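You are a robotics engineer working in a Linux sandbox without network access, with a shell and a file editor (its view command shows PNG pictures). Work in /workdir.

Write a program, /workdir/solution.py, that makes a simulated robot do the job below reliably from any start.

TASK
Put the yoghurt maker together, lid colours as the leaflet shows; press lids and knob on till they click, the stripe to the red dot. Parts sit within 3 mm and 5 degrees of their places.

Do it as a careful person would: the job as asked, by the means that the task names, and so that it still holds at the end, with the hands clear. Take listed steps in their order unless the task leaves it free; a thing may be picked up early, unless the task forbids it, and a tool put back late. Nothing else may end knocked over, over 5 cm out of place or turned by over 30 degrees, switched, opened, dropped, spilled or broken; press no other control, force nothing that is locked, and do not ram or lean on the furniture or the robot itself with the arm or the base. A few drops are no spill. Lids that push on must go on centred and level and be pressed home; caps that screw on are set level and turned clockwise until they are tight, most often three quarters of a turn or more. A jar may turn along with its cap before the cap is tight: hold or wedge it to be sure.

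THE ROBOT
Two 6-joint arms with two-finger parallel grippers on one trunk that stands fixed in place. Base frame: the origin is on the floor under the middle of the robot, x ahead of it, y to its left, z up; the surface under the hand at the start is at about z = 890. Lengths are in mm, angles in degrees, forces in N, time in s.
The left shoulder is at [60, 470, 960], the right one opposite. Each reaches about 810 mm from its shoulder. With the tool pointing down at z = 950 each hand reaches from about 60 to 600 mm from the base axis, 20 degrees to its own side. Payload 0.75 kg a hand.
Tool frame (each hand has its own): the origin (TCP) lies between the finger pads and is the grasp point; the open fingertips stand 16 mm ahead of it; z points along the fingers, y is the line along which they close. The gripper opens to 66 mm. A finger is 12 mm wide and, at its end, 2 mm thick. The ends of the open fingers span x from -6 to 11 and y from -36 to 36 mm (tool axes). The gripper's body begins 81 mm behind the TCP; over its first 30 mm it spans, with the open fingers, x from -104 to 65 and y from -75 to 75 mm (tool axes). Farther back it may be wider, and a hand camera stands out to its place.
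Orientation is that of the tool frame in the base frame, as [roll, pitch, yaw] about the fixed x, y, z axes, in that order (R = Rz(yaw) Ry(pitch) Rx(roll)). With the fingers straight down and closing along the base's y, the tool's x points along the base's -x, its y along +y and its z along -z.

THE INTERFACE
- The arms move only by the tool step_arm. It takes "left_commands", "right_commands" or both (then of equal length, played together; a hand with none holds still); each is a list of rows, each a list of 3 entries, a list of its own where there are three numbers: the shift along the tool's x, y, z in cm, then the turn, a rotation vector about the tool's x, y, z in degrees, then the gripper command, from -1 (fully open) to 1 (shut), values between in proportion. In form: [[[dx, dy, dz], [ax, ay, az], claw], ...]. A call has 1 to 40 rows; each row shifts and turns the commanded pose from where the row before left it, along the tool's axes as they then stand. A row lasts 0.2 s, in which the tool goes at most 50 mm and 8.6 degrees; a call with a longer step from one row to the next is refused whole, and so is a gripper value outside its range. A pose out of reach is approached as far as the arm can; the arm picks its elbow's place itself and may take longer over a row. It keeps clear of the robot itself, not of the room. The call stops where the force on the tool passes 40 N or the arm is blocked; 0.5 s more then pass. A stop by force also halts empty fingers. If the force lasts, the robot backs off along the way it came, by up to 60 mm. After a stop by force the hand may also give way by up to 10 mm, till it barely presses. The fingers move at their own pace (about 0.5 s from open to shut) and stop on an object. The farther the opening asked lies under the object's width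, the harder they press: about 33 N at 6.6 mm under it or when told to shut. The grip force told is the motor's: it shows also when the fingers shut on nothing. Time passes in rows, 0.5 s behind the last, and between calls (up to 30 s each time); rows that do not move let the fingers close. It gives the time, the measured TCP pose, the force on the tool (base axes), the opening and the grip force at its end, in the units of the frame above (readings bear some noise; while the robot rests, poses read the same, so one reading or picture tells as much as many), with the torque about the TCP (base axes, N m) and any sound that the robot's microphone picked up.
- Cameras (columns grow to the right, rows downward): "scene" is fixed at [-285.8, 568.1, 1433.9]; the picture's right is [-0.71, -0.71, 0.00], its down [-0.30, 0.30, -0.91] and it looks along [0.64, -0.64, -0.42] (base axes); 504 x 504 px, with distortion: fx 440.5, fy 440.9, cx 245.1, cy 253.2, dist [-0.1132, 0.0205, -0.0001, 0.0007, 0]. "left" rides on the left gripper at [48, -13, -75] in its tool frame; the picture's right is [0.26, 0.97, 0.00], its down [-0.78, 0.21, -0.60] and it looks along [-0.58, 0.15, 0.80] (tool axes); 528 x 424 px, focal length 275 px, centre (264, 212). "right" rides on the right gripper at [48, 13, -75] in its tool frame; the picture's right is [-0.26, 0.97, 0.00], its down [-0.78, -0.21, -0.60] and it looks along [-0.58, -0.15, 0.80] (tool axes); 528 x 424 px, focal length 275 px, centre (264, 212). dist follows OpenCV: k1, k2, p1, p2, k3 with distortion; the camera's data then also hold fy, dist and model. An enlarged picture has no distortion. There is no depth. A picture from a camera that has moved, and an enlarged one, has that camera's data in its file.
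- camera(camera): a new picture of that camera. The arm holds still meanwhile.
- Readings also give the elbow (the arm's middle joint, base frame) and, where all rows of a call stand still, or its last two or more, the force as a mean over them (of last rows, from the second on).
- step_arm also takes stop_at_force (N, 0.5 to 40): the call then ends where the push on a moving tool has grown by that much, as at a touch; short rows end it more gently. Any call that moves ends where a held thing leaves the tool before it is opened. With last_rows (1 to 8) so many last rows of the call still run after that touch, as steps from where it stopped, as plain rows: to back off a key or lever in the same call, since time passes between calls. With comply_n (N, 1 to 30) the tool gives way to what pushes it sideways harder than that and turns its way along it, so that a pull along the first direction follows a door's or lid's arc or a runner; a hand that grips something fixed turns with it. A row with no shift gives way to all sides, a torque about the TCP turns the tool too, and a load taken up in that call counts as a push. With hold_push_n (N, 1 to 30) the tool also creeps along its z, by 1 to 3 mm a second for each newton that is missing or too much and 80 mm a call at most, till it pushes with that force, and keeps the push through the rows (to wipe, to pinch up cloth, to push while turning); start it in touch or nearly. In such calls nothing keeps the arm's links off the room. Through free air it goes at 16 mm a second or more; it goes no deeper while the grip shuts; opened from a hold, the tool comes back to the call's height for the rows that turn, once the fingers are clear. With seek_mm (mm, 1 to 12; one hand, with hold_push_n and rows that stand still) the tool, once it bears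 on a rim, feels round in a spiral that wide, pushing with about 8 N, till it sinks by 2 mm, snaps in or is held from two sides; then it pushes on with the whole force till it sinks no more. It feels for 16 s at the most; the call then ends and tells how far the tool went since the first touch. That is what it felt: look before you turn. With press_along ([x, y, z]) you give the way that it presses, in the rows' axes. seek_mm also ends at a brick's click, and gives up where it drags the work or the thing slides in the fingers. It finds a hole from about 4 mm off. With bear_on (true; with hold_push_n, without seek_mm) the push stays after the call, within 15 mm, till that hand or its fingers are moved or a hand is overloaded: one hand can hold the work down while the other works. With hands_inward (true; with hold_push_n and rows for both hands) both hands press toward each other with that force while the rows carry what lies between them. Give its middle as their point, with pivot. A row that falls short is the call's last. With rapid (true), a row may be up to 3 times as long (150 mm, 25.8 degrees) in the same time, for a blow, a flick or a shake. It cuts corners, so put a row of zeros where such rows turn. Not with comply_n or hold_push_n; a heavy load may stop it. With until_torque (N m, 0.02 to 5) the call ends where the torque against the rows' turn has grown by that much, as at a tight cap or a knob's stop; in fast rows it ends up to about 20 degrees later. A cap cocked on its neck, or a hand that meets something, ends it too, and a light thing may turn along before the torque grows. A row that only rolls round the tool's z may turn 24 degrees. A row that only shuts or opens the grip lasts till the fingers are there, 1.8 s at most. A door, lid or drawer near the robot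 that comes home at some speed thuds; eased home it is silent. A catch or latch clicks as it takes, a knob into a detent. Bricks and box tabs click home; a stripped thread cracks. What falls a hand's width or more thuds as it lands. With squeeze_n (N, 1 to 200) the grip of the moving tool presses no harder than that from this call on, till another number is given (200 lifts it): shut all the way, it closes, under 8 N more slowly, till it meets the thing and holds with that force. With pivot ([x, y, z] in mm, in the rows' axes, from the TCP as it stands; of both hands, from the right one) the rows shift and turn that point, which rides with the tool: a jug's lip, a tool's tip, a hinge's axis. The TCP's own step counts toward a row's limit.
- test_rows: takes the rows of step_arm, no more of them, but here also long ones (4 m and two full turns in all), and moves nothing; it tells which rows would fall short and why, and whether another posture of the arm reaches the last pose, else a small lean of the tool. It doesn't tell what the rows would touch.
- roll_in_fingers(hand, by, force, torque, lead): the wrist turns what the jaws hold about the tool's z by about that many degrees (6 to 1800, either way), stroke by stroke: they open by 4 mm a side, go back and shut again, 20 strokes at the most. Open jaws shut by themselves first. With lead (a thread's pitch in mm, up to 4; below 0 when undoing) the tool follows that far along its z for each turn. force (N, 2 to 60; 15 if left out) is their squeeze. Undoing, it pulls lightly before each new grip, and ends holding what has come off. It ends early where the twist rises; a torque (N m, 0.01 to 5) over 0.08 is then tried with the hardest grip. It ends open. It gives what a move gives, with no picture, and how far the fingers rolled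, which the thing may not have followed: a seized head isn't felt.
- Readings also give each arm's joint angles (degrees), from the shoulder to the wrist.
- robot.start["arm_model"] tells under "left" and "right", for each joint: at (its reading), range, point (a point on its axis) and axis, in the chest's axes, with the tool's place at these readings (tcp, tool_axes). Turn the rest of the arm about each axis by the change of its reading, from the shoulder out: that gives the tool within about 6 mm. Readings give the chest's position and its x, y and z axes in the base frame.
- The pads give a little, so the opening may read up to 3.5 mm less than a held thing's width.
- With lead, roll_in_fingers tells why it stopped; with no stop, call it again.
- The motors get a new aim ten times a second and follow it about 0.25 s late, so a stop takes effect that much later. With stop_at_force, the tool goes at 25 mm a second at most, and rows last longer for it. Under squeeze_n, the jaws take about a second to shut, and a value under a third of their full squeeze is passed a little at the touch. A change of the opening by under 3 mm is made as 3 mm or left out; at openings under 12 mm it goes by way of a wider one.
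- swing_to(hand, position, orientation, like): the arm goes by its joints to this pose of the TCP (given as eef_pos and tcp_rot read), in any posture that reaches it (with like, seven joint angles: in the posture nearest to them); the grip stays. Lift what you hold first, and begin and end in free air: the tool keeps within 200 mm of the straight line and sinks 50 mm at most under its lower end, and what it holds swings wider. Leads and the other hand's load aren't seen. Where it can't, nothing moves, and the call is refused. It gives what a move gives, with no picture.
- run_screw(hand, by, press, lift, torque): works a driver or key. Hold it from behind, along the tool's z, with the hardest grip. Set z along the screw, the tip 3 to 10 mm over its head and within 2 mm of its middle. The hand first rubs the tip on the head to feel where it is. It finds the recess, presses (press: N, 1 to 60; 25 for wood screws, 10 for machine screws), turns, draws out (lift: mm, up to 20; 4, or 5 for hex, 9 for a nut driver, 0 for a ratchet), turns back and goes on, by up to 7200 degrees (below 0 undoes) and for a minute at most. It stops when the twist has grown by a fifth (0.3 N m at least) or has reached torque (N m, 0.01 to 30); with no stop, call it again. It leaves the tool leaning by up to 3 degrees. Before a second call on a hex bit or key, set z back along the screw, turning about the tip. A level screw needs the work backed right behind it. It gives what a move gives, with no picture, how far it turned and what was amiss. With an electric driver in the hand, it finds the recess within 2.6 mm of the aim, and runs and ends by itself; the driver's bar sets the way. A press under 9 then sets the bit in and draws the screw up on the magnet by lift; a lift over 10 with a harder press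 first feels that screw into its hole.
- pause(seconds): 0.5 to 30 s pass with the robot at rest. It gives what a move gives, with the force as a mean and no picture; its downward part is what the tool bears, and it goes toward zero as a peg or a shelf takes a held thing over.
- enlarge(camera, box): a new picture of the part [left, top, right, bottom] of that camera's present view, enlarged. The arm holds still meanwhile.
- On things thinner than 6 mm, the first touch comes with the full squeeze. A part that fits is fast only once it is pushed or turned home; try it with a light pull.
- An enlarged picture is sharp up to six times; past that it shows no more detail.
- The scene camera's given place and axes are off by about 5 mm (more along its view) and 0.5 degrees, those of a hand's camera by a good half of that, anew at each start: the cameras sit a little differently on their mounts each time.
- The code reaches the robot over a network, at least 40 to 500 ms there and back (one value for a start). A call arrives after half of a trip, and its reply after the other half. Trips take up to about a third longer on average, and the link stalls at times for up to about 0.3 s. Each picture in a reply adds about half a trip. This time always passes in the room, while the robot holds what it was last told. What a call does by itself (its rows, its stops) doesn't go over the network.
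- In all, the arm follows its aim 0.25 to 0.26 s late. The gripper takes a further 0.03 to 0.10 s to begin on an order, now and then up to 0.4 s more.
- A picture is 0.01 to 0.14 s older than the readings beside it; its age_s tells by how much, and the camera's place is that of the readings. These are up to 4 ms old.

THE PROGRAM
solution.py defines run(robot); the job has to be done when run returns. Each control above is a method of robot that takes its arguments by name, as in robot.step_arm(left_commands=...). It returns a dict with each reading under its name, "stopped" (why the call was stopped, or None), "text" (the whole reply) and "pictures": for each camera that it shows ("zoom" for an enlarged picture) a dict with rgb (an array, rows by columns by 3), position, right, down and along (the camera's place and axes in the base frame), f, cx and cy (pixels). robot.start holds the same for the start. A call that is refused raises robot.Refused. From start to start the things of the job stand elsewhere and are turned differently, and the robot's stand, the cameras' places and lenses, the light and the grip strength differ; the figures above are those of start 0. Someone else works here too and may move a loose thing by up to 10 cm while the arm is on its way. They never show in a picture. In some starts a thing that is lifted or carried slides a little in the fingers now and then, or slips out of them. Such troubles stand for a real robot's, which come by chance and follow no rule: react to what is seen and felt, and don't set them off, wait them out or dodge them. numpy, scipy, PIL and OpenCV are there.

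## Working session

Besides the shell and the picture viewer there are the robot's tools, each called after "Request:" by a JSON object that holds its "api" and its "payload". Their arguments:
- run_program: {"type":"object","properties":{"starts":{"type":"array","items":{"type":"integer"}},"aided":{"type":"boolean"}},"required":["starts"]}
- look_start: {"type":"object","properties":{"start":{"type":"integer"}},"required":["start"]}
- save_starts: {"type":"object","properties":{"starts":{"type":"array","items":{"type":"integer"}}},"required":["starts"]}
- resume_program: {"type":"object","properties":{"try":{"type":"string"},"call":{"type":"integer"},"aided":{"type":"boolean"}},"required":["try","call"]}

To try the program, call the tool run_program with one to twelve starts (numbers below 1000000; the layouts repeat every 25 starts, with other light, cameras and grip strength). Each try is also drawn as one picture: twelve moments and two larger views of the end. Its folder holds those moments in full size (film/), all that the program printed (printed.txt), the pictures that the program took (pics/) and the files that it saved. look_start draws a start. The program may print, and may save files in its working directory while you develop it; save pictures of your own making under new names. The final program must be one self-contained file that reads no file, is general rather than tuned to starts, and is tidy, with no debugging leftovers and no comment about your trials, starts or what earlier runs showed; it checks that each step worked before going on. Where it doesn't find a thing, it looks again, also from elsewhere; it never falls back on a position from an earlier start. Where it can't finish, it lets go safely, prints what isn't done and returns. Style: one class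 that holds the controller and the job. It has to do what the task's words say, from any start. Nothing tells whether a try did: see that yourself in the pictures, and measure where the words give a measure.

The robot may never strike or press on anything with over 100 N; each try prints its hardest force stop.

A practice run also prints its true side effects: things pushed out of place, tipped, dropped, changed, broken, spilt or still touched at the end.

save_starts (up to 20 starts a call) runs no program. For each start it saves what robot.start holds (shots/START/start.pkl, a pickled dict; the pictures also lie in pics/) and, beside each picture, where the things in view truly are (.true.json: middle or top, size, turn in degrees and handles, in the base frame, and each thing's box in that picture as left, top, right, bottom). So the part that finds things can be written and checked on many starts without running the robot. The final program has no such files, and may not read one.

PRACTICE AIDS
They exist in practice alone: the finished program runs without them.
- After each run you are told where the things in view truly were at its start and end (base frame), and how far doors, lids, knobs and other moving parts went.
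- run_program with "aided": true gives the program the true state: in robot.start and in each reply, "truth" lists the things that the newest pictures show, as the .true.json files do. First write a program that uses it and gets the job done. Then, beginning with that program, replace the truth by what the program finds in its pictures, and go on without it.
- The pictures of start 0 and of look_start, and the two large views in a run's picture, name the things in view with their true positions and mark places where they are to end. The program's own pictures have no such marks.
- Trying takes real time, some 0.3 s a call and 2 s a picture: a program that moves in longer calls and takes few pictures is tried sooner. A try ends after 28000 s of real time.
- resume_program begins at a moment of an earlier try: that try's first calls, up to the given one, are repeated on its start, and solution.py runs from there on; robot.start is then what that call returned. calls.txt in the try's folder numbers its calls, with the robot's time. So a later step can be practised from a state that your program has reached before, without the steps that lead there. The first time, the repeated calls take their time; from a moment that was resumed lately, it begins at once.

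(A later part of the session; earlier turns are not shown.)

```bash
        """The loose parts of that name on the arm's side; it looks again where it knows of none."""
        if not arm.parts.get(name):
            self.survey(arm)
        if not arm.parts.get(name):
            raise RuntimeError(f'no {name} part is in sight')
        return arm.parts[name]

    def approach(self, arm, part, up, azimuth=None):
        """Finds a part from above and brings the open fingers round it."""
        kind = part.kind
        for height, within in ((55, 45), (kind.hold + 14, 12)):
            place = part.top - kind.hold * UP
            goal = self.posture(arm, place, up, PAD, azimuth)
            self.travel(arm, None if goal is None else self.swung(arm, goal, place[2] + max(height, kind.hold + 14)))
            if not self.measure(self.look(arm), part, within):
                arm.parts = {}
                raise RuntimeError('the part is not where it was seen')
        place = part.top - kind.hold * UP
        if kind.opening != arm.opening:
            self.grip(arm, kind.opening)
        self.hover(arm, place, up, kind.hold + 14, PAD, azimuth, 0.5 if kind is KNOB else 1.0)
        if self.lower(arm, place[2]) > 4:
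            raise RuntimeError('the fingers met something on their way down')
        self.grip(arm, 0)
        if abs(arm.width - kind.width) > 3:
            raise RuntimeError(f'the fingers shut to {arm.width} mm')

    def pick(self, arm, part, up, azimuth=None):
        self.approach(arm, part, up, azimuth)
        place, axes, _ = kinematics(arm.model, arm.joints)
        top = axes.T @ (part.top - place) * [1, 0, 1]
        level = turn([0, 0, bearing(part.axes[:, 0])])
        arm.held = Record(kind=part.kind, part=part, top=top, axes=axes.T @ level)
        for parts in arm.parts.values():
            parts[:] = [other for other in parts if other is not part]
        self.lift(arm, 20)
        self.rise(arm)

    def foot(self, arm):
        """The middle of the held part's underside, in the tool frame."""
        return arm.held.top - arm.held.kind.height * arm.held.axes[:, 2]

    def preview(self, arm, place, azimuth=None):
        """Carries the load to just short of a place and looks at the load and at the base."""
        for back, aside in ((65, 0), (85, 25), (45, -30)):
            radial = bearing(place - arm.shoulder)
            station = at(place - back * heading(radial) + aside * heading(radial + 90), self.carry_level(arm) + 5)
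            self.travel(arm, self.posture(arm, station, arm.held.axes[:, 2], PAD, azimuth))
            view = self.look(arm)
            self.measure_load(arm, view)
            seen = self.see_base(arm, self.posed(arm, view))
            if seen:
                return view, seen
        self.find_base(arm)
        raise RuntimeError('the base had moved')

    def release(self, arm):
        opening, arm.held = arm.held.kind.opening, None
        self.grip(arm, opening)
        self.lift(arm, 25)

    def inspect(self, arm, part, within):
        """Looks from above for a part that has just been let go."""
        self.rise(arm, part.top[2] + 40)
        return self.measure(self.look(arm), part, within)

    # The steps of the job.

    def fetch_base(self):
        """Slides the base forward, where need be, till the arms reach all of it."""
        arm = self.right
        x, y, _ = arm.base.centre
        goal_y = np.clip(-60, y - 25, y + 25)
        goal_x = min(a.shoulder[0] + np.sqrt(reach ** 2 - (goal_y - a.shoulder[1]) ** 2)
                     for a, reach in ((self.right, 590), (self.left, 690)))
        goal = at((min(x, goal_x), goal_y), WELL_TOP)
        if apart(arm.base.centre, self.right.shoulder) < 598 and apart(arm.base.centre, self.left.shoulder) < 700:
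            return
        ring = Record(kind=WELL, top=arm.base.centre)
        tilt = self.least_tilt([(arm, ring.top)], 46)
        if tilt is None:
            raise RuntimeError('the base is out of reach')
        azimuth = max(bearing(place - arm.shoulder) for place in (ring.top, goal, at((x, goal_y), 0))) + 12
        self.approach(arm, ring, tilted(tilt), azimuth)
        z = self.where(arm)[2]
        for stop in (at((x - min(20, x - goal[0]), goal_y), z), at(goal, z)):
            pull = 12 * unit(at(stop - self.where(arm), 0))
            self.glide(arm, self.posture(arm, stop, tilted(tilt), PAD, azimuth), 10, free=False, force=pull)
            self.relax(arm)
        arm.base = Record(centre=at(self.where(arm), WELL_TOP), yaw=arm.base.yaw)
        self.grip(arm, OPEN)
        self.lift(arm, 25)
        self.study_base(arm, ((0, -20, 20, 35), (-4, 10, 40, 46)))

    def seat_jar(self, well):
        arm = self.right
        if not arm.held:
            jar = min(self.noted(arm, 'jar'), key=lambda part: apart(part.top, arm.shoulder))
            over_well = on_base(arm.base, WELLS[well], JAR_TOP + 15)
            tilt = self.least_tilt([(arm, jar.top - JAR.hold * UP), (arm, over_well)], 60)
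            if tilt is None:
                raise RuntimeError('the jar or its well is out of reach')
            self.pick(arm, jar, tilted(tilt))
        view, seen = self.preview(arm, on_base(arm.base, WELLS[well], WELL_TOP))
        top = on_base(seen, WELLS[well], seen.centre[2])
        fit = fit_outline(view, base_outline(seen, self.contents, view.place), top, [1.5, 1.5, 1, 0.2, 0.2, 0.5], 2)
        floor = top + fit.shift - (WELL_TOP - WELL_FLOOR) * UP
        self.hover(arm, floor + 8 * UP, arm.held.axes[:, 2], 9, self.foot(arm))
        if self.lower(arm, floor[2] - 2, self.foot(arm)) > 6:
            self.lift(arm, 20)
            raise RuntimeError('the jar did not go into its well')
        jar = arm.held.part
        jar.top = floor + JAR.height * UP
        self.release(arm)
        if not self.inspect(arm, jar, 15):
            raise RuntimeError('the jar is not seen in its well')
        if apart(jar.top, floor) > 3.5 or jar.top[2] > floor[2] + JAR.height + 5:
            self.pick(arm, jar, self.tool_axes(arm)[2])
            raise RuntimeError('the jar did not sit in its well')
        self.contents[well] = JAR

    def lay_lid(self, arm, well):
        """Lets the held lid down on a jar."""
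        view, seen = self.preview(arm, on_base(arm.base, WELLS[well], JAR_TOP))
        jar = Record(kind=JAR, top=on_base(seen, WELLS[well], seen.centre[2] + JAR_TOP - WELL_TOP))
        fit = fit_outline(view, part_outline(JAR, jar.top), jar.top, [1.5, 1.5, 0.7, 0, 0, 0], 3)
        if fit.score < 0.25:
            raise RuntimeError('the jar is not seen')
        mouth = jar.top + fit.shift
        self.hover(arm, mouth, arm.held.axes[:, 2], 12, self.foot(arm))
        self.lower(arm, mouth[2], self.foot(arm))
        lid = arm.held.part
        lid.top = mouth + (LID_TOP - JAR_TOP) * UP
        self.release(arm)
        if not self.inspect(arm, lid, 20):
            raise RuntimeError('the lid is not seen on its jar')
        return lid, mouth

    def fit_lid(self, well):
        right, left, colour = self.right, self.left, self.plan[well]
        self.clicked = False
        if not right.held and not right.parts.get(colour) and (left.held or left.parts.get(colour)):
            self.hand_over(well)
        lid = None if right.held else self.noted(right, colour)[0]
        target = on_base(right.base, WELLS[well], JAR_TOP + 20)
        if not lid or apart(lid.top, target) > 10:
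            if lid:
                self.pick(right, lid, tilted(self.least_tilt([(right, lid.top), (right, target)], 44) or 44))
            lid, _ = self.lay_lid(right, well)
            right.parts[colour] = [lid]
        else:
            self.travel(right, self.posture(right, lid.top + 40 * UP, tilted(self.least_tilt([(right, target + 25 * UP)], 50))))
            if not self.inspect(right, lid, 20):
                raise RuntimeError('the lid is not seen on its jar')
        up = tilted(self.least_tilt([(right, target)], 44) or 44)
        self.grip(right, 0)
        self.hover(right, lid.top, up, 12, TIP, tolerance=1.0)
        self.lower(right, lid.top[2] - 2, TIP, 1)
        self.press(right, (22, 28))
        self.lift(right, 30)
        self.grip(right, OPEN)
        if not self.clicked:
            raise RuntimeError('the lid did not click')
        self.contents[well] = LID

    def hand_over(self, well):
        """The left arm lays a lid on its jar, or on a nearer open one for the right arm to take."""
        left, colour = self.left, self.plan[well]
        self.park(self.right)
        tops = [on_base(left.base, xy, JAR_TOP + 20) for xy in WELLS]
        if self.least_tilt([(left, tops[well])], 40) is None:
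            well = min((i for i, kind in enumerate(self.contents) if kind is JAR),
                       key=lambda i: apart(tops[i], left.shoulder))
        if not left.held:
            lid = self.noted(left, colour)[0]
            self.pick(left, lid, tilted(self.least_tilt([(left, lid.top), (left, tops[well])], 44) or 44))
        self.lay_lid(left, well)
        self.right.parts[colour] = [Record(kind=LID, colour=colour, top=on_base(self.right.base, WELLS[well], LID_TOP))]
        self.park(left)

    def fit_knob(self):
        arm, down = self.right, tilted(0)
        self.clicked = False
        if not arm.held:
            knob = self.noted(arm, 'knob')[0]
            self.travel(arm, self.posture(arm, knob.top + 50 * UP, tilted(34)))
            if not self.measure(self.look(arm), knob, 45):
                arm.parts['knob'].pop(0)
                raise RuntimeError('the knob is not where it was seen')
            # The camera's side of the hand goes over the end of the bar that has no stripe.
            radial = bearing(knob.top - arm.shoulder)
            roll = wrap(bearing(knob.axes[:, 0]) - radial)
            self.pick(arm, knob, down, radial + 180 + np.clip(roll, -168, 168))
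        shaft = on_base(arm.base, SHAFT, PANEL)
        self.travel(arm, self.posture(arm, at(shaft - 25 * heading(arm.base.yaw), CLEAR), down, PAD, arm.base.yaw + 180))
        view = self.look(arm)
        self.measure_load(arm, view)
        seen = self.see_base(arm, view)
        shaft = on_base(seen, SHAFT, seen.centre[2] + PANEL - WELL_TOP)
        self.hover(arm, shaft + 8 * UP, down, 10, self.foot(arm), seen.yaw + 180, 0.4)
        self.look(arm)
        self.lower(arm, shaft[2], self.foot(arm))
        self.look(arm)
        self.press(arm, (10, 18, 26))
        self.look(arm)
        if not self.clicked:
            self.lift(arm, 30)
            raise RuntimeError('the knob did not click')
        self.release(arm)
        self.rise(arm)
        self.look(arm)

    def fit_cover(self):
        arm = self.left
        if not arm.held:
            cover = self.noted(arm, 'cover')[0]
            over_base = at(arm.base.centre, CLEAR + COVER.height - COVER.hold)
            self.pick(arm, cover, tilted(self.least_tilt([(arm, cover.top), (arm, over_base)], 62) or 62))
        view, seen = self.preview(arm, arm.base.centre)
        seat = at(seen.centre, seen.centre[2] + COVER_SEAT - WELL_TOP)
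        self.hover(arm, seat + 5 * UP, arm.held.axes[:, 2], 12, self.foot(arm))
        self.look(arm)
        self.lower(arm, seat[2] - 6, self.foot(arm))
        self.look(arm)
        cover = arm.held.part
        cover.top = seat + COVER.height * UP
        self.release(arm)
        self.inspect(arm, cover, 20)

    def recover(self):
        """After a setback: opens hands that hold nothing and lifts them clear."""
        for arm in (self.right, self.left):
            if arm.held and abs(arm.width - arm.held.kind.width) > 4:
                arm.held, arm.parts = None, {}
            if not arm.held and arm.opening != OPEN:
                self.relax(arm)
                self.grip(arm, OPEN)
            self.rise(arm)

    def attempt(self, what, step, *arguments):
        for _ in range(5):
            try:
                return step(*arguments)
            except RuntimeError as setback:
                print(f'{what}: {setback}')
                self.recover()
        raise RuntimeError(what)

    def prepare_right(self):
        self.park(self.right)
        self.find_base(self.right)
        self.study_base(self.right, ((0, -20, 20, 35), (5, -60, 30, 24), (-5, 10, 40, 48)))

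    def prepare_left(self):
        self.park(self.right)
        self.park(self.left)
        self.find_base(self.left)
        self.study_base(self.left, ((0, -40, 30, 44), (5, -110, 30, 32), (-4, -20, 60, 58)))
        self.survey(self.left)
        self.park(self.left)

    def assemble(self):
        right, left = self.right, self.left
        self.attempt('finding the base', self.prepare_right)
        self.attempt('drawing the base near', self.fetch_base)
        self.attempt('finding the base', self.prepare_left)
        self.attempt('reading the leaflet', self.read_leaflet)
        far_first = sorted(range(1, 7), key=lambda i: -apart(on_base(right.base, WELLS[i], 0), right.shoulder))
        for well in [0] + far_first:
            self.attempt(f'jar {well}', self.seat_jar, well)
        far_first = sorted(range(1, 7), key=lambda i: -apart(on_base(left.base, WELLS[i], 0), left.shoulder))
        for well in [0] + far_first:
            self.attempt(f'the {self.plan[well]} lid', self.fit_lid, well)
        self.attempt('the knob', self.fit_knob)
        self.park(right)
        self.attempt('the cover', self.fit_cover)
        self.park(left)


def run(robot):
    YoghurtMaker(robot).assemble()
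E
cat > dev/dbg.py <<'E'


import pickle, time, traceback
np.set_printoptions(linewidth=250, suppress=True, precision=2)
LOG=open('log.txt','w'); VIEWS=[]; MOVES=[]; TRUTH=[None]; CALLS=[0]; CLOCK=[0]
def say(*a): print('[%d %.0f]'%(CALLS[0],CLOCK[0]),*a,file=LOG,flush=True)
class Spy:
    def __init__(s,r): s._r=r; s.start=r.start; s.Refused=r.Refused; s.last=None
    def __getattr__(s,n):
        def f(**k):
            r=getattr(s._r,n)(**k); CALLS[0]+=1; CLOCK[0]=r.get('clock',CLOCK[0])
            if 'right_eef_pos' in r: s.last=r
            if r.get('truth') is not None: TRUTH[0]=r['truth']['things'] if isinstance(r['truth'],dict) else r['truth']
            ex=[l for l in r['text'].split('\n') if l and not l.startswith(('left_','right_','chest','clock'))] if n not in('camera','enlarge') else []
            if ex: say('  TEXT',n,ex)
            return r
        return f
def tnear(name,p):
    T=[t for t in TRUTH[0] or [] if name in t['name']]
    if not T: return ''
    t=min(T,key=lambda t:apart(t['centre'],p)); return 'TRUE %s %s yaw %s tilt %s z %s'%(t['name'][-9:],t['centre'][:2],t['yaw'],t['tilt'],t['foot_top_z'])
KN={id(JAR):'yoghurt jar',id(LID):'lid',id(KNOB):'knob',id(COVER):'cover',id(WELL):'base'}
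FITS=[]
_fo=fit_outline
def fit_outline(view,outline,*a,**k):
    f=_fo(view,outline,*a,**k); FITS.append(f)
    if hasattr(view,'fits'): view.fits.append((carried(f,outline[:,:3]).astype(np.float32),f.score,view.place.copy(),view.axes.copy()))
    return f
def fits():
    s=' '.join('(%.2f/%.2f %s)'%(f.score,f.seen,f.shift.round(1)) for f in FITS); FITS.clear(); return s
class Debug(YoghurtMaker):
    def look(s,arm):
        v=super().look(arm); v.fits=[]; v.call=CALLS[0]; v.side=arm.name; v.truth=TRUTH[0]; v.width=arm.width; VIEWS.append(v)
        if len(VIEWS)>8:
            o=VIEWS[-9]
            for k in('gradients','clear','beside_fingers','rgb'): vars(o).pop(k,None)
        if FITS: say('   fits',fits())
        return v
    def glide(s,arm,goal,speed=40,free=True,force=np.zeros(3)):
        q0=arm.joints.copy(); ex=arm.extra_lag.copy(); super().glide(arm,goal,speed,free,force)
        MOVES.append(dict(call=CALLS[0],side=arm.name,q0=q0,goal=goal,q=arm.joints.copy(),aim=arm.aim+arm.offsets,free=free,ex=ex,held=bool(arm.held),p=s.where(arm),pg=s.where(arm,PAD,goal),sh=arm.shoulder,F=s.robot.last[arm.name+'_ft_force']))
    def hover(s,arm,place,up,height,point=PAD,azimuth=None,tolerance=0.6):
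        c=CALLS[0]; super().hover(arm,place,up,height,point,azimuth,tolerance)
        say(' hover',place,'calls',CALLS[0]-c,'miss',(s.where(arm,point,s.swung(arm,arm.joints,place[2],point))-place)[:2],'h %.1f'%(s.where(arm,point)[2]-place[2]),'tilt %.0f'%np.degrees(np.arccos(-up[2])),fits())
        s.place=place
    def lower(s,arm,z,point=PAD,tries=2):
        c=CALLS[0]; r=super().lower(arm,z,point,tries); say(' lower calls',CALLS[0]-c,'above %.1f'%r,'miss',(s.where(arm,point)-s.place)[:2],'F',s.robot.last[arm.name+'_ft_force']); return r
    def press(s,arm,forces):
        p=s.where(arm,TIP); pl=s.play
        def play(a,aims,**k): pl(a,aims,**k); say('  press moved',s.where(arm,TIP)-p,'F',s.robot.last[arm.name+'_ft_force'],s.clicked)
        s.play=play
        try: super().press(arm,forces)
        finally: del s.play
    def grip(s,arm,opening):
        p=s.where(arm); super().grip(arm,opening)
        if opening==0: say(' grip',arm.width,'moved',s.where(arm)-p)
    def measure(s,view,part,within):
        t=part.top.copy(); r=super().measure(view,part,within); say(' measure',KN[id(part.kind)],r,part.top,'d',part.top-t,fits(),tnear(KN[id(part.kind)],part.top)); return r
    def measure_load(s,arm,view):
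        t=arm.held.top.copy()
        try: super().measure_load(arm,view)
        finally: p=s.where(arm,arm.held.top); say(' load',arm.held.top,'d',arm.held.top-t,'at',p,fits(),tnear(KN[id(arm.held.kind)],p))
    def see_base(s,arm,view):
        b=arm.base; r=super().see_base(arm,view); tb=[t for t in TRUTH[0] or [] if 'base' in t['name']]
        say(' base',arm.name,r and (r.centre,round(r.yaw,1),turn_of(r.axes)[:2]),'NEW' if arm.base is not b else '',fits(),*[('TRUE',t['centre'][:2]+30*heading(t['yaw']+90)[:2],t['yaw']+90) for t in tb]); return r
    def calibrate(s,arm):
        super().calibrate(arm); say(' calib',arm.offsets,arm.base.centre,'lens',arm.lens[0]-arm.mount[0])
    def survey(s,arm):
        super().survey(arm); say('survey',arm.name,{k:[(*p.top[:2].astype(int).tolist(),round(float(p.vote),2)) for p in v] for k,v in arm.parts.items()})
    def attempt(s,what,step,*a):
        say('==',what); return super().attempt(what,step,*a)
    def recover(s):
        say('!! SETBACK',traceback.format_exc().strip().split('\n')[-1]); super().recover()
def run(robot):
    job=Debug(Spy(robot)); t=time.process_time()
    try: job.assemble()
    finally:
        for v in VIEWS:
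            for k in('gradients','clear','beside_fingers','rgb'): vars(v).pop(k,None)
        pickle.dump(dict(views=VIEWS,moves=MOVES,arms=[job.right,job.left]),open('dump.pkl','wb')); say('end cpu',time.process_time()-t,job.plan)
E
sed -i 's/from scipy.optimize import least_squares, linear_sum_assignment/from scipy.optimize import least_squares/' src/a_head.py
cat > build.sh <<'E'
#!/bin/sh
cd /workdir
if [ "$1" = final ]; then cat src/a_head.py src/b_find.py src/c_job.py > solution.py; else cat src/a_head.py src/b_find.py src/c_job.py dev/dbg.py $1 > solution.py; fi
python3 -m py_compile solution.py
E
chmod +x build.sh; ./build.sh; cat > /tmp/t.py <<'E'
import pickle
exec(open('/workdir/solution.py').read().split('import pickle, time')[0])
j=YoghurtMaker(Record(start=pickle.load(open('/workdir/shots/0/start.pkl','rb'))))
for a in (j.right,j.left):
    print(a.bias,a.joints)
    for st in ((8,330,CLEAR+80,30),(42,570,CLEAR+80,46),(34,600,CLEAR+80,56),(4,630,CLEAR+80,52),(22,580,CLEAR+80,46),(24,560,CLEAR+110,80),(20,520,CLEAR+110,75),(16,470,CLEAR+110,72),(6,330,CLEAR+80,35),(-3,290,CLEAR+80,35)): print(st,j.outpost(a,*st))
for r in (600,640,660,668,680,700,745): print(r,j.least_tilt([(j.right,at(j.right.shoulder+r*heading(30),1009))],60),j.least_tilt([(j.right,at(j.right.shoulder+r*heading(30),941))],60),j.least_tilt([(j.left,at(j.left.shoulder+r*heading(-50),1112))],70))
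E
python3 /tmp/t.py
```

```text
[ 6.46774344e-04 -7.91407389e-01 -4.32675782e-01] [ 2.81124901e+01 -6.02228710e+00  8.60049024e+01 -6.03317884e-02
  1.00554189e+02  2.79575811e+01]
(8, 330, 1094.0, 30) [  2.24566601 -25.25998887 111.52932768   9.67678282  65.19808105
 160.37400266]
(42, 570, 1094.0, 46) [ 37.61319207  11.93536607  78.41683124  16.39654615  45.98198308
 156.86421696]
(34, 600, 1094.0, 56) [ 29.05809404  13.81959679  81.29167713  26.44857318  32.85170946
 147.61947225]
(4, 630, 1094.0, 52) [ -0.31974862  21.73935482  67.14750605  19.37739453  41.87322027
 155.07185753]
(22, 580, 1094.0, 46) [ 17.71493189  13.98430858  75.51210495  16.07528118  46.77515565
 157.32966864]
(24, 560, 1124.0, 80) [ 17.02732092   2.90429242 106.22030786 113.86972061  20.49825401
  61.26618689]
(20, 520, 1124.0, 75) [ 12.37998112  -4.6514241  111.60017312  93.23094292  18.95933211
  81.28245288]
(16, 470, 1124.0, 72) [  7.20960537 -13.89206701 119.05552861  79.09810714  20.10983244
  94.86984298]
(6, 330, 1094.0, 35) [ -1.03615694 -28.17550595 115.5872927   12.52858895  59.65023459
 157.77633205]
(-3, 290, 1094.0, 35) [-11.67769837 -35.91772531 120.51954583  13.17725461  62.75411846
 156.66770413]
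[ 0.27790158 -0.41384161  0.09618629] [ 9.47966719e-02 -3.20432955e+00  8.37897928e+01 -1.05277012e-01
  9.99576097e+01  1.39904162e-01]
(8, 330, 1094.0, 30) [  2.23468235 -25.24358222 111.51824648   9.68066128  65.18876753
 160.36443352]
(42, 570, 1094.0, 46) [ 37.60446762  11.96184125  78.3714461   16.3973614   45.99613456
 156.86143897]
(34, 600, 1094.0, 56) [ 29.04686013  13.84550168  81.24257101  26.44710183  32.87040872
 147.61841667]
(4, 630, 1094.0, 52) [ -0.32850967  21.77172628  67.08611359  19.37425882  41.89684048
 155.07457064]
(22, 580, 1094.0, 46) [ 17.70642844  14.01192682  75.46407677  16.07559476  46.79069101
 157.3277445 ]
(24, 560, 1124.0, 80) [ 16.99649576   2.92384791 106.20121119 113.85701928  20.52182362
  61.26727645]
(20, 520, 1124.0, 75) [ 12.34735699  -4.63254071 111.57814859  93.2332529   18.98488634
  81.26817404]
(16, 470, 1124.0, 72) [  7.1752342  -13.87343503 119.03355262  79.1175839   20.13649388
  94.83774614]
(6, 330, 1094.0, 35) [ -1.04828105 -28.15833264 115.57497901  12.53442508  59.64198136
 157.76412201]
(-3, 290, 1094.0, 35) [-11.69152984 -35.90131565 120.51088043  13.18410607  62.7435379
 156.65341731]
600 34 34 34
640 34 34 40
660 34 34 46
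668 34 34 48
680 38 34 50
700 44 38 56
745 58 52 70
```

Request:
{"api": "run_program", "payload": {"starts": [0], "aided": true}}

```text
start 0: the program crashed; ended at 917 s after 502 calls; force stops 1, the hardest at 40 N; side effects: none; picture: runs/015_start0/film.png
truly, at the start (base frame, mm): yoghurt maker base middle [533.0, -65.0, 913.0], turned -89.0 degrees; yoghurt jar middle [625.0, -265.0, 928.0], turned -90.0 degrees; yoghurt jar middle [625.0, -350.0, 928.0], turned -90.0 degrees; yoghurt jar middle [637.0, -437.0, 928.0], turned -36.0 degrees; yoghurt jar middle [545.0, -265.0, 928.0], turned -90.0 degrees; yoghurt jar middle [545.0, -350.0, 928.0], turned -90.0 degrees; yoghurt jar middle [544.0, -460.0, 928.0], turned -179.0 degrees; yoghurt jar middle [465.0, -265.0, 928.0], turned -90.0 degrees; yoghurt maker cover middle [552.0, 242.0, 948.0], turned -85.0 degrees; red jar lid middle [374.0, 316.0, 900.0], turned -85.0 degrees; orange jar lid middle [385.0, -265.0, 900.0], turned -90.0 degrees; yellow jar lid middle [391.0, 136.0, 900.0], turned -85.0 degrees; green jar lid middle [366.0, -426.0, 900.0], turned 35.0 degrees; blue jar lid middle [468.0, -461.0, 900.0], turned 67.0 degrees; purple jar lid middle [392.0, 218.0, 900.0], turned -113.0 degrees; black jar lid middle [385.0, -350.0, 900.0], turned -90.0 degrees
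truly, at the end (base frame, mm): yoghurt maker base middle [449.0, -58.0, 913.0], turned -88.0 degrees; yoghurt jar middle [417.0, -96.0, 960.0], turned -68.0 degrees; yoghurt jar middle [415.0, -24.0, 960.0], turned -51.0 degrees; yoghurt jar middle [482.0, -129.0, 960.0], turned -2.0 degrees; yoghurt jar middle [542.0, -90.0, 960.0], turned -71.0 degrees; yoghurt jar middle [477.0, 15.0, 960.0], turned -58.0 degrees; yoghurt jar middle [540.0, -19.0, 960.0], turned -137.0 degrees; yoghurt jar middle [479.0, -57.0, 960.0], turned -71.0 degrees; yoghurt maker cover middle [552.0, 242.0, 948.0], turned -85.0 degrees; orange jar lid middle [480.0, -131.0, 996.0], turned -79.0 degrees; yellow jar lid middle [542.0, -90.0, 991.0], turned -108.0 degrees; green jar lid middle [365.0, -425.0, 900.0], turned 35.0 degrees; blue jar lid middle [467.0, -460.0, 900.0], turned 67.0 degrees; purple jar lid middle [392.0, 218.0, 900.0], turned -113.0 degrees; black jar lid middle [479.0, -57.0, 991.0], turned -67.0 degrees; timer knob middle [460.0, -360.0, 906.0], turned -58.0 degrees
jar 1: the part is not where it was seen
jar 1: the part is not where it was seen
jar 1: the part is not where it was seen
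jar 2: the part is not where it was seen
jar 4: the part is not where it was seen
the black lid: the base had moved
the orange lid: the lid did not click
the orange lid: the lid did not click
the orange lid: the lid did not click
the orange lid: the right arm stopped: stopped in row 4 (right hand): the force on the tool passed its limit at 40 N (the readings are from after the stop); the commanded pose is now the measured one
the orange lid: the lid did not click
Traceback (most recent call last):
  File "solution.py", line 1220, in run
    try: job.assemble()
         ~~~~~~~~~~~~^^
  File "solution.py", line 1136, in assemble
    self.attempt(f'the {self.plan[well]} lid', self.fit_lid, well)
    ~~~~~~~~~~~~^^^^^^^^^^^^^^^^^^^^^^^^^^^^^^^^^^^^^^^^^^^^^^^^^^
  File "solution.py", line 1215, in attempt
    say('==',what); return super().attempt(what,step,*a)
                           ~~~~~~~~~~~~~~~^^^^^^^^^^^^^^
  File "solution.py", line 1110, in attempt
    raise RuntimeError(what)
RuntimeError: the orange lid
```

```bash
cd /workdir; wc -l src/*; cut -c1-260 runs/015_start0/log.txt | head -90
```

```text
  235 src/a_head.py
  224 src/b_find.py
  685 src/c_job.py
 1144 total
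[0 0] == finding the base
[1 8]   TEXT step_arm ["right joints allow a turn about the tool's z of: [10.0, -330.0]"]
[2 13]   TEXT step_arm ["right joints allow a turn about the tool's z of: [10.0, -330.0]"]
[3 13]  base right (array([557.5 , -67.19, 933.53]), -0.5, array([0.4 , 1.49])) NEW (0.90/1.00 [-0.4  0.9  3.4]) (0.65/0.79 [ 1.4  0.7 -2.5]) ('TRUE', array([563.  , -64.48]), 1.0)
[3 13]  calib [ 0.23 -0.06  0.23 -0.69 -0.96 -0.77] [562.77 -66.75 936.  ] lens [ 0.37 -0.91 -3.37]
[4 15]   TEXT step_arm ["right joints allow a turn about the tool's z of: [10.0, -340.0]"]
[5 15]  base right (array([563.6 , -65.66, 935.96]), -0.1, array([ 0.19, -0.17]))  (0.89/1.00 [-0.3  0.9  3.4]) (0.65/0.83 [ 0.8  1.1 -0. ]) ('TRUE', array([563.  , -64.48]), 1.0)
[5 15]  calib [ 0.05  0.18 -0.24 -0.07 -0.39 -1.82] [562.73 -65.65 936.  ] lens [ 0.33 -0.88 -3.36]
[6 18]   TEXT step_arm ["right joints allow a turn about the tool's z of: [0.0, -340.0]"]
[7 18]  base right (array([562.98, -65.44, 935.88]), 0.7, array([ 0.2 , -0.12]))  (0.91/1.00 [-0.3  0.9  3.3]) (0.67/0.55 [ 0.3  0.2 -0.1]) ('TRUE', array([563.  , -64.48]), 1.0)
[7 18]  calib [ 0.04  0.24 -0.39 -0.07 -0.22 -1.85] [562.72 -65.72 936.  ] lens [ 0.34 -0.89 -3.35]
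[8 21]   TEXT step_arm ["right joints allow a turn about the tool's z of: [10.0, -330.0]"]
[9 21]  base right (array([562.16, -66.27, 935.58]), 0.8, array([ 0.14, -0.08]))  (0.90/1.00 [-0.4  0.9  3.4]) (0.62/0.77 [-0.6 -0.5 -0.4]) ('TRUE', array([563.  , -64.48]), 1.0)
[9 21]  calib [ 0.04  0.19 -0.33 -0.1  -0.22 -1.75] [562.33 -66.07 936.  ] lens [ 0.35 -0.89 -3.36]
[9 21] == drawing the base near
[10 23]   TEXT step_arm ["right joints allow a turn about the tool's z of: [20.0, -330.0]"]
[11 25]   TEXT step_arm ["right joints allow a turn about the tool's z of: [20.0, -330.0]"]
[12 25]  measure base True [562.43 -65.86 936.62] d [0.1  0.21 0.62] (0.68/1.00 [0.1 0.2 0.6]) TRUE aker base [533.0, -65.0] yaw -89.0 tilt 0 z [890.0, 936.0]
[13 27]   TEXT step_arm ["right joints allow a turn about the tool's z of: [20.0, -330.0]"]
[14 27]  measure base True [563.   -65.28 936.04] d [ 0.57  0.58 -0.58] (0.63/1.00 [ 0.6  0.6 -0.6]) TRUE aker base [533.0, -65.0] yaw -89.0 tilt 0 z [890.0, 936.0]
[15 29]   TEXT step_arm ["right joints allow a turn about the tool's z of: [20.0, -330.0]"]
[15 29]  hover [563.   -65.28 931.54] calls 1 miss [0.06 0.31] h 19.7 tilt 34 
[16 32]   TEXT step_arm ["right joints allow a turn about the tool's z of: [20.0, -330.0]"]
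[17 33]   TEXT step_arm ["right joints allow a turn about the tool's z of: [20.0, -330.0]"]
[17 33]  lower calls 2 above 0.4 miss [1.47 0.39] F [-21.5, -15.8, -2.2]
[18 35]   TEXT step_arm ["right joints allow a turn about the tool's z of: [20.0, -330.0]"]
[18 35]  grip 55.0 moved [-0.08  0.41 -0.08]
[19 37]   TEXT step_arm ["right joints allow a turn about the tool's z of: [20.0, -330.0]"]
[20 38]   TEXT step_arm ["right joints allow a turn about the tool's z of: [20.0, -330.0]"]
[21 42]   TEXT step_arm ["right joints allow a turn about the tool's z of: [10.0, -330.0]"]
[22 43]   TEXT step_arm ["right joints allow a turn about the tool's z of: [10.0, -330.0]"]
[23 45]   TEXT step_arm ["right joints allow a turn about the tool's z of: [10.0, -330.0]"]
[24 47]   TEXT step_arm ["right joints allow a turn about the tool's z of: [10.0, -330.0]"]
[25 49]   TEXT step_arm ["right joints allow a turn about the tool's z of: [10.0, -330.0]"]
[26 50]   TEXT step_arm ["right joints allow a turn about the tool's z of: [10.0, -330.0]"]
[27 50]  base right (array([478.84, -59.1 , 936.04]), 2.2, array([ 0.02, -0.02]))  (0.90/1.00 [-0.3  0.8  3.4]) (0.65/0.83 [-1.6 -2.1  0. ]) ('TRUE', array([478.98, -56.95]), 2.0)
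[27 50]  calib [ 0.04  0.18 -0.32 -0.1  -0.21 -1.75] [478.82 -59.13 936.  ] lens [ 0.34 -0.89 -3.37]
[28 53]   TEXT step_arm ["right joints allow a turn about the tool's z of: [20.0, -330.0]"]
[29 53]  base right (array([478.53, -59.24, 935.73]), 2.3, array([0.28, 0.19]))  (0.61/0.82 [-0.3 -0.1 -0.3]) ('TRUE', array([478.98, -56.95]), 2.0)
[29 53]  calib [ 0.04  0.2  -0.36 -0.11 -0.17 -1.8 ] [478.73 -59.24 936.  ] lens [ 0.34 -0.89 -3.37]
[29 53] == finding the base
[30 58]   TEXT step_arm ["right joints allow a turn about the tool's z of: [10.0, -330.0]"]
[31 66]   TEXT step_arm ["left joints allow a turn about the tool's z of: [330.0, -10.0]"]
[32 71]   TEXT step_arm ["left joints allow a turn about the tool's z of: [330.0, -10.0]"]
[33 71]  base left (array([477.67, -58.14, 945.53]), 2.5, array([-1.68,  0.78])) NEW (0.84/1.00 [-2.  -2.6  3.5]) (0.56/0.88 [0.1 5.3 9.5]) ('TRUE', array([478.98, -56.95]), 2.0)
[33 71]  calib [ 0.27  0.29  0.12 -1.24  0.2  -0.82] [477.2  -53.15 936.  ] lens [ 1.97  2.61 -3.53]
[34 74]   TEXT step_arm ["left joints allow a turn about the tool's z of: [330.0, -10.0]"]
[35 74]  base left (array([478.64, -54.2 , 936.13]), 1.5, array([-0.1 , -0.12]))  (0.83/1.00 [-1.9 -2.6  3.5]) (0.59/0.84 [ 1.4 -1.1  0.1]) ('TRUE', array([478.98, -56.95]), 2.0)
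[35 74]  calib [ 0.47  0.23  0.2  -2.05  0.02  0.5 ] [478.97 -53.48 936.  ] lens [ 1.94  2.6  -3.49]
[36 76]   TEXT step_arm ["left joints allow a turn about the tool's z of: [330.0, -10.0]"]
[37 76]  base left (array([479.07, -54.05, 936.08]), 2.2, array([0.07, 0.1 ]))  (0.77/1.00 [-2.2 -2.8  4.2]) (0.62/0.47 [ 0.1 -0.6  0.1]) ('TRUE', array([478.98, -56.95]), 2.0)
[37 76]  calib [ 0.51  0.09  0.45 -2.19 -0.17  0.75] [478.98 -53.21 936.  ] lens [ 1.97  2.61 -3.53]
[38 79]   TEXT step_arm ["left joints allow a turn about the tool's z of: [320.0, -30.0]"]
[39 79]  base left (array([479.19, -52.31, 935.44]), 2.5, array([0.11, 0.07]))  (0.83/1.00 [-1.9 -2.6  3.7]) (0.57/0.83 [ 0.2  0.9 -0.6]) ('TRUE', array([478.98, -56.95]), 2.0)
[39 79]  calib [ 0.53  0.1   0.39 -2.28 -0.12  0.93] [479.02 -52.91 936.  ] lens [ 1.94  2.6  -3.61]
[40 83]   TEXT step_arm ["left joints allow a turn about the tool's z of: [330.0, -10.0]"]
[42 86]   TEXT step_arm ["left joints allow a turn about the tool's z of: [330.0, -20.0]"]
[44 89]   TEXT step_arm ["left joints allow a turn about the tool's z of: [330.0, -10.0]"]
[46 92]   TEXT step_arm ["left joints allow a turn about the tool's z of: [330.0, -10.0]"]
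[47 92] survey left {'red': [(373, 319, 0.87)], 'yellow': [(391, 142, 0.87)], 'purple': [(391, 222, 0.84)], 'cover': [(549, 247, 0.95), (482, 83, 0.77)]}
[48 97]   TEXT step_arm ["left joints allow a turn about the tool's z of: [330.0, -10.0]"]
[48 97] == reading the leaflet
[49 102]   TEXT step_arm ["right joints allow a turn about the tool's z of: [90.0, -260.0]"]
[51 105]   TEXT step_arm ["right joints allow a turn about the tool's z of: [90.0, -260.0]"]
[52 105] == jar 0
[53 110]   TEXT step_arm ["right joints allow a turn about the tool's z of: [10.0, -330.0]"]
[55 113]   TEXT step_arm ["right joints allow a turn about the tool's z of: [10.0, -330.0]"]
[57 115]   TEXT step_arm ["right joints allow a turn about the tool's z of: [10.0, -330.0]"]
[59 119]   TEXT step_arm ["right joints allow a turn about the tool's z of: [10.0, -330.0]"]
[61 121]   TEXT step_arm ["right joints allow a turn about the tool's z of: [10.0, -330.0]"]
[63 124]   TEXT step_arm ["right joints allow a turn about the tool's z of: [20.0, -330.0]"]
[64 124] survey right {'orange': [(384, -267, 0.85)], 'blue': [(467, -462, 0.85)], 'black': [(384, -352, 0.8)], 'green': [(365, -428, 0.79)], 'jar': [(465, -266, 0.72), (543, -461, 0.71), (545, -266, 0.7), (636, -438, 0.66), (624, -266, 0.65), (545, -351, 0.62
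[65 133]   TEXT step_arm ["right joints allow a turn about the tool's z of: [20.0, -330.0]"]
[66 134]   TEXT step_arm ["right joints allow a turn about the tool's z of: [20.0, -320.0]"]
[67 134]  measure yoghurt jar True [ 464.95 -266.35  961.08] d [-0.05 -0.35 -0.92] (0.32/1.00 [-0.1 -0.4 -0.9]) TRUE ghurt jar [465.0, -265.0] yaw -90.0 tilt 0 z [894.0, 962.0]
[68 136]   TEXT step_arm ["right joints allow a turn about the tool's z of: [20.0, -330.0]"]
[69 136]  measure yoghurt jar True [ 465.88 -265.34  958.35] d [ 0.93  1.01 -2.73] (0.33/1.00 [-0.1  1.  -2.7]) TRUE ghurt jar [465.0, -265.0] yaw -90.0 tilt 0 z [894.0, 962.0]
[70 138]   TEXT step_arm ["right joints allow a turn about the tool's z of: [20.0, -330.0]"]
[71 140]   TEXT step_arm ["right joints allow a turn about the tool's z of: [20.0, -330.0]"]
[71 140]  hover [ 465.88 -265.34  941.35] calls 1 miss [-0.32 -0.58] h 30.3 tilt 34 
[72 143]   TEXT step_arm ["right joints allow a turn about the tool's z of: [20.0, -330.0]"]
[72 143]  lower calls 1 above -0.5 miss [-1.08  0.15] F [0.0, -1.3, 4.9]
[73 144]   TEXT step_arm ["right joints allow a turn about the tool's z of: [20.0, -330.0]"]
[73 144]  grip 48.6 moved [ 0.    0.08 -0.11]
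[74 146]   TEXT step_arm ["right joints allow a turn about the tool's z of: [20.0, -330.0]"]
[75 149]   TEXT step_arm ["right joints allow a turn about the tool's z of: [10.0, -330.0]"]
[76 152]   TEXT step_arm ["right joints allow a turn about the tool's z of: [10.0, -330.0]"]
[77 152]  load [13.01  1.04 -3.12] d [ 0.03  1.04 -0.88] at [ 432.11 -103.88 1085.41] (0.47/0.79 [ 0.6 -1.   0.7]) TRUE ghurt jar [431.0, -102.0] yaw -72.0 tilt 1 z [1021.0, 1089.0]
[77 152]  base right (array([478.8 , -58.9 , 936.59]), 2.3, array([-0.33,  0.28]))  (0.63/0.44 [0.1 0.3 0.6]) ('TRUE', array([478.98, -56.95]), 2.0)
[78 154]   TEXT step_arm ["right joints allow a turn about the tool's z of: [10.0, -340.0]"]
```

```bash
cd /workdir; cut -c1-230 runs/015_start0/log.txt | sed -n '/the black lid/,$p' | head -100
```

```text
[317 590] == the black lid
[318 594]   TEXT step_arm ["right joints allow a turn about the tool's z of: [20.0, -320.0]"]
[319 596]   TEXT step_arm ["right joints allow a turn about the tool's z of: [40.0, -310.0]"]
[320 596]  measure lid True [ 385.85 -349.82  907.87] d [1.85 2.18 0.87] (0.85/1.00 [-0.2  0.2  0.9]) TRUE k jar lid [385.0, -350.0] yaw -90.0 tilt 0 z [894.0, 907.0]
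[321 599]   TEXT step_arm ["right joints allow a turn about the tool's z of: [40.0, -310.0]"]
[322 599]  measure lid True [ 386.1  -350.04  908.1 ] d [ 0.25 -0.22  0.23] (0.85/1.00 [ 0.3 -0.2  0.2]) TRUE k jar lid [385.0, -350.0] yaw -90.0 tilt 0 z [894.0, 907.0]
[323 601]   TEXT step_arm ["right joints allow a turn about the tool's z of: [40.0, -310.0]"]
[324 602]   TEXT step_arm ["right joints allow a turn about the tool's z of: [40.0, -310.0]"]
[325 604]   TEXT step_arm ["right joints allow a turn about the tool's z of: [40.0, -310.0]"]
[326 606]   TEXT step_arm ["right joints allow a turn about the tool's z of: [40.0, -310.0]"]
[327 607]   TEXT step_arm ["right joints allow a turn about the tool's z of: [40.0, -310.0]"]
[327 607]  hover [ 386.1  -350.04  902.6 ] calls 4 miss [ 0.26 -0.16] h 20.6 tilt 34 
[328 610]   TEXT step_arm ["right joints allow a turn about the tool's z of: [40.0, -310.0]"]
[328 610]  lower calls 1 above -1.2 miss [-0.56  0.62] F [-2.5, -2.8, 4.2]
[329 611]   TEXT step_arm ["right joints allow a turn about the tool's z of: [40.0, -310.0]"]
[329 611]  grip 49.9 moved [ 0.17  0.53 -0.01]
[330 613]   TEXT step_arm ["right joints allow a turn about the tool's z of: [40.0, -310.0]"]
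[331 616]   TEXT step_arm ["right joints allow a turn about the tool's z of: [20.0, -330.0]"]
[332 620]   TEXT step_arm ["right joints allow a turn about the tool's z of: [10.0, -330.0]"]
[333 620]  load [7.02 0.07 7.04] d [0.9  0.07 0.79] at [ 433.76 -107.55 1039.68] (0.83/0.77 [ 0.7  0.9 -0.2]) TRUE k jar lid [433.0, -108.0] yaw -67.0 tilt 1 z [1027.0, 1040.0]
[333 620]  base right None  (0.38/0.34 [0.1 0.6 0.2]) (0.17/0.54 [-0.9  8.6 -6. ]) ('TRUE', array([478.98, -56.95]), 2.0)
[334 622]   TEXT step_arm ["right joints allow a turn about the tool's z of: [10.0, -330.0]"]
[335 622]  load [6.97 0.07 7.31] d [-0.06 -0.    0.28] at [ 401.36 -102.08 1039.32] (0.82/0.77 [ 0.1  0.1 -0.3]) TRUE k jar lid [401.0, -102.0] yaw -63.0 tilt 0 z [1027.0, 1040.0]
[335 622]  base right None  (0.36/0.28 [-0.6  2.3 -3.4]) (0.16/0.46 [-2.4  1.2  5.2]) ('TRUE', array([478.98, -56.95]), 2.0)
[336 624]   TEXT step_arm ["right joints allow a turn about the tool's z of: [10.0, -330.0]"]
[337 624]  load [ 6.99 -0.12  7.31] d [ 0.02 -0.19 -0.  ] at [ 468.98 -113.95 1038.86] (0.83/0.78 [-0.1  0.1  0. ]) TRUE k jar lid [468.0, -114.0] yaw -70.0 tilt 1 z [1026.0, 1040.0]
[337 624]  base right None  (0.37/0.47 [-0.6  1.1 -0.5]) (0.37/0.47 [ 0.2  0.8 -0.5]) ('TRUE', array([478.98, -56.95]), 2.0)
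[338 626]   TEXT step_arm ["right joints allow a turn about the tool's z of: [10.0, -330.0]"]
[339 626]  base right (array([478.75, -58.27, 933.9 ]), 2.4, array([0.38, 0.29]))  (0.42/0.40 [ 0.   1.  -2.1]) ('TRUE', array([478.98, -56.95]), 2.0)
[339 626] !! SETBACK RuntimeError: the base had moved
[340 629]   TEXT step_arm ["right joints allow a turn about the tool's z of: [10.0, -330.0]"]
[341 629]  load [6.93 0.19 7.69] d [-0.06  0.31  0.38] at [ 434.21 -104.96 1035.38] (0.86/0.78 [ 0.3 -0.  -0.4]) TRUE k jar lid [433.0, -105.0] yaw -66.0 tilt 2 z [1021.0, 1037.0]
[341 629]  base right (array([478.91, -58.6 , 936.08]), 2.2, array([-0.78, -0.13]))  (0.39/0.34 [0.2 0.6 0.1]) ('TRUE', array([478.98, -56.95]), 2.0)
[342 631]   TEXT step_arm ["right joints allow a turn about the tool's z of: [10.0, -330.0]"]
[343 633]   TEXT step_arm ["right joints allow a turn about the tool's z of: [10.0, -330.0]"]
[344 634]   TEXT step_arm ["right joints allow a turn about the tool's z of: [10.0, -330.0]"]
[345 636]   TEXT step_arm ["right joints allow a turn about the tool's z of: [10.0, -330.0]"]
[345 636]  hover [479.05 -57.55 993.49] calls 4 miss [0.04 0.51] h 10.9 tilt 34 (0.32/0.70 [ 0.1  1.1 -0.6])
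[346 638]   TEXT step_arm ["right joints allow a turn about the tool's z of: [10.0, -330.0]"]
[346 638]  lower calls 1 above -0.3 miss [-1.1  -0.37] F [-3.8, -2.8, 1.6]
[347 640]   TEXT step_arm ["right joints allow a turn about the tool's z of: [10.0, -330.0]"]
[348 642]   TEXT step_arm ["right joints allow a turn about the tool's z of: [10.0, -330.0]"]
[349 644]   TEXT step_arm ["right joints allow a turn about the tool's z of: [10.0, -330.0]"]
[350 644]  measure lid True [478.97 -57.8  997.15] d [-0.08 -0.25 -0.33] (0.86/1.00 [-0.1  0.8 -0.3]) TRUE k jar lid [479.0, -58.0] yaw -67.0 tilt 0 z [985.0, 998.0]
[351 646]   TEXT step_arm ["right joints allow a turn about the tool's z of: [10.0, -330.0]"]
[351 646]  grip 0.0 moved [ 0.85 -0.73  1.98]
[352 648]   TEXT step_arm ["right joints allow a turn about the tool's z of: [10.0, -330.0]"]
[353 650]   TEXT step_arm ["right joints allow a turn about the tool's z of: [10.0, -330.0]"]
[354 651]   TEXT step_arm ["right joints allow a turn about the tool's z of: [10.0, -330.0]"]
[354 651]  hover [478.97 -57.8  997.15] calls 3 miss [0.04 0.5 ] h 11.8 tilt 34 
[355 653]   TEXT step_arm ["right joints allow a turn about the tool's z of: [10.0, -330.0]"]
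[355 653]  lower calls 1 above 3.0 miss [ 0.33 -0.81] F [-7.8, -6.4, 3.1]
[356 656]   TEXT step_arm ["right joints allow a turn about the tool's z of: [10.0, -330.0]", 'heard: snap']
[356 656]   press moved [ 0.26  0.3  -1.62] F [-6.9, -6.1, 23.2] True
[357 658]   TEXT step_arm ["right joints allow a turn about the tool's z of: [10.0, -330.0]"]
[357 658]   press moved [ 0.16  0.47 -1.13] F [-9.8, -8.8, 2.0] True
[358 660]   TEXT step_arm ["right joints allow a turn about the tool's z of: [10.0, -330.0]"]
[359 662]   TEXT step_arm ["right joints allow a turn about the tool's z of: [10.0, -330.0]"]
[359 662] == the yellow lid
[360 667]   TEXT step_arm ["right joints allow a turn about the tool's z of: [10.0, -330.0]"]
[361 671]   TEXT step_arm ["left joints allow a turn about the tool's z of: [330.0, -20.0]"]
[362 673]   TEXT step_arm ["left joints allow a turn about the tool's z of: [320.0, -30.0]"]
[363 673]  measure lid True [389.19 141.34 906.32] d [-1.81 -0.66 -0.68] (0.81/1.00 [ 0.2 -0.7 -0.7]) TRUE w jar lid [391.0, 136.0] yaw -85.0 tilt 0 z [894.0, 907.0]
[364 676]   TEXT step_arm ["left joints allow a turn about the tool's z of: [320.0, -30.0]"]
[365 676]  measure lid True [389.4  141.23 905.98] d [ 0.21 -0.11 -0.33] (0.79/1.00 [ 0.2 -0.1 -0.3]) TRUE w jar lid [391.0, 136.0] yaw -85.0 tilt 0 z [894.0, 907.0]
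[366 677]   TEXT step_arm ["left joints allow a turn about the tool's z of: [320.0, -30.0]"]
[367 679]   TEXT step_arm ["left joints allow a turn about the tool's z of: [320.0, -30.0]"]
[368 680]   TEXT step_arm ["left joints allow a turn about the tool's z of: [320.0, -30.0]"]
[368 680]  hover [389.4  141.23 900.48] calls 3 miss [ 0.52 -0.69] h 20.8 tilt 34 
[369 683]   TEXT step_arm ["left joints allow a turn about the tool's z of: [320.0, -30.0]"]
[369 683]  lower calls 1 above -0.6 miss [-0.47 -0.26] F [-2.2, 1.1, 6.9]
[370 685]   TEXT step_arm ["left joints allow a turn about the tool's z of: [320.0, -30.0]"]
[370 685]  grip 50.4 moved [0.33 0.33 0.09]
[371 686]   TEXT step_arm ["left joints allow a turn about the tool's z of: [320.0, -30.0]"]
[372 689]   TEXT step_arm ["left joints allow a turn about the tool's z of: [330.0, -20.0]"]
[373 690]   TEXT step_arm ["left joints allow a turn about the tool's z of: [330.0, -10.0]"]
[374 693]   TEXT step_arm ["left joints allow a turn about the tool's z of: [330.0, -10.0]"]
[375 693]  load [ 5.44 -0.29  7.68] d [-0.62 -0.29  0.58] at [ 375.31   30.91 1038.1 ] (0.85/0.78 [ 0.2  0.3 -0.8]) TRUE w jar lid [375.0, 26.0] yaw -94.0 tilt 0 z [1026.0, 1040.0]
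[375 693]  base left (array([478.93, -51.06, 931.83]), 3.8, array([-1.52,  0.18]))  (0.43/0.28 [-0.1  1.8 -4.2]) ('TRUE', array([478.98, -56.95]), 2.0)
[376 695]   TEXT step_arm ["left joints allow a turn about the tool's z of: [330.0, -10.0]"]
[377 697]   TEXT step_arm ["left joints allow a turn about the tool's z of: [330.0, -10.0]"]
[378 698]   TEXT step_arm ["left joints allow a turn about the tool's z of: [330.0, -10.0]"]
[379 700]   TEXT step_arm ["left joints allow a turn about the tool's z of: [330.0, -10.0]"]
[380 701]   TEXT step_arm ["left joints allow a turn about the tool's z of: [330.0, -10.0]"]
[381 703]   TEXT step_arm ["left joints allow a turn about the tool's z of: [330.0, -10.0]"]
[382 704]   TEXT step_arm ["left joints allow a turn about the tool's z of: [330.0, -10.0]"]
[383 706]   TEXT step_arm ["left joints allow a turn about the tool's z of: [330.0, -10.0]"]
[383 706]  hover [414.48 -17.71 989.5 ] calls 8 miss [ 0.21 -0.28] h 14.3 tilt 34 (0.42/0.83 [ 0.1  1.5 -0.3])
[384 708]   TEXT step_arm ["left joints allow a turn about the tool's z of: [330.0, -10.0]"]
[385 710]   TEXT step_arm ["left joints allow a turn about the tool's z of: [330.0, -10.0]"]
[385 710]  lower calls 2 above 1.6 miss [ 0.72 -0.8 ] F [-8.8, 10.1, 0.4]
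[386 711]   TEXT step_arm ["left joints allow a turn about the tool's z of: [330.0, -10.0]"]
[387 713]   TEXT step_arm ["left joints allow a turn about the tool's z of: [330.0, -10.0]"]
[388 715]   TEXT step_arm ["left joints allow a turn about the tool's z of: [330.0, -10.0]"]
[389 715]  measure lid True [415.22 -19.48 996.16] d [ 0.74 -1.77  2.66] (0.82/1.00 [-0.3  0.2  2.7]) TRUE w jar lid [415.0, -24.0] yaw -93.0 tilt 0 z [985.0, 998.0]
[390 721]   TEXT step_arm ["left joints allow a turn about the tool's z of: [330.0, -10.0]"]
[391 726]   TEXT step_arm ["right joints allow a turn about the tool's z of: [10.0, -330.0]"]
[392 726]  measure lid True [415.02 -24.56 996.97] d [ 0.05  1.23 -1.03] (0.84/1.00 [ 0.1  0.2 -1. ]) TRUE w jar lid [415.0, -24.0] yaw -93.0 tilt 0 z [985.0, 998.0]
[393 728]   TEXT step_arm ["right joints allow a turn about the tool's z of: [10.0, -330.0]"]
[394 728]  measure lid True [415.17 -24.63 997.39] d [ 0.15 -0.07  0.42] (0.85/1.00 [ 0.2 -0.1  0.4]) TRUE w jar lid [415.0, -24.0] yaw -93.0 tilt 0 z [985.0, 998.0]
```

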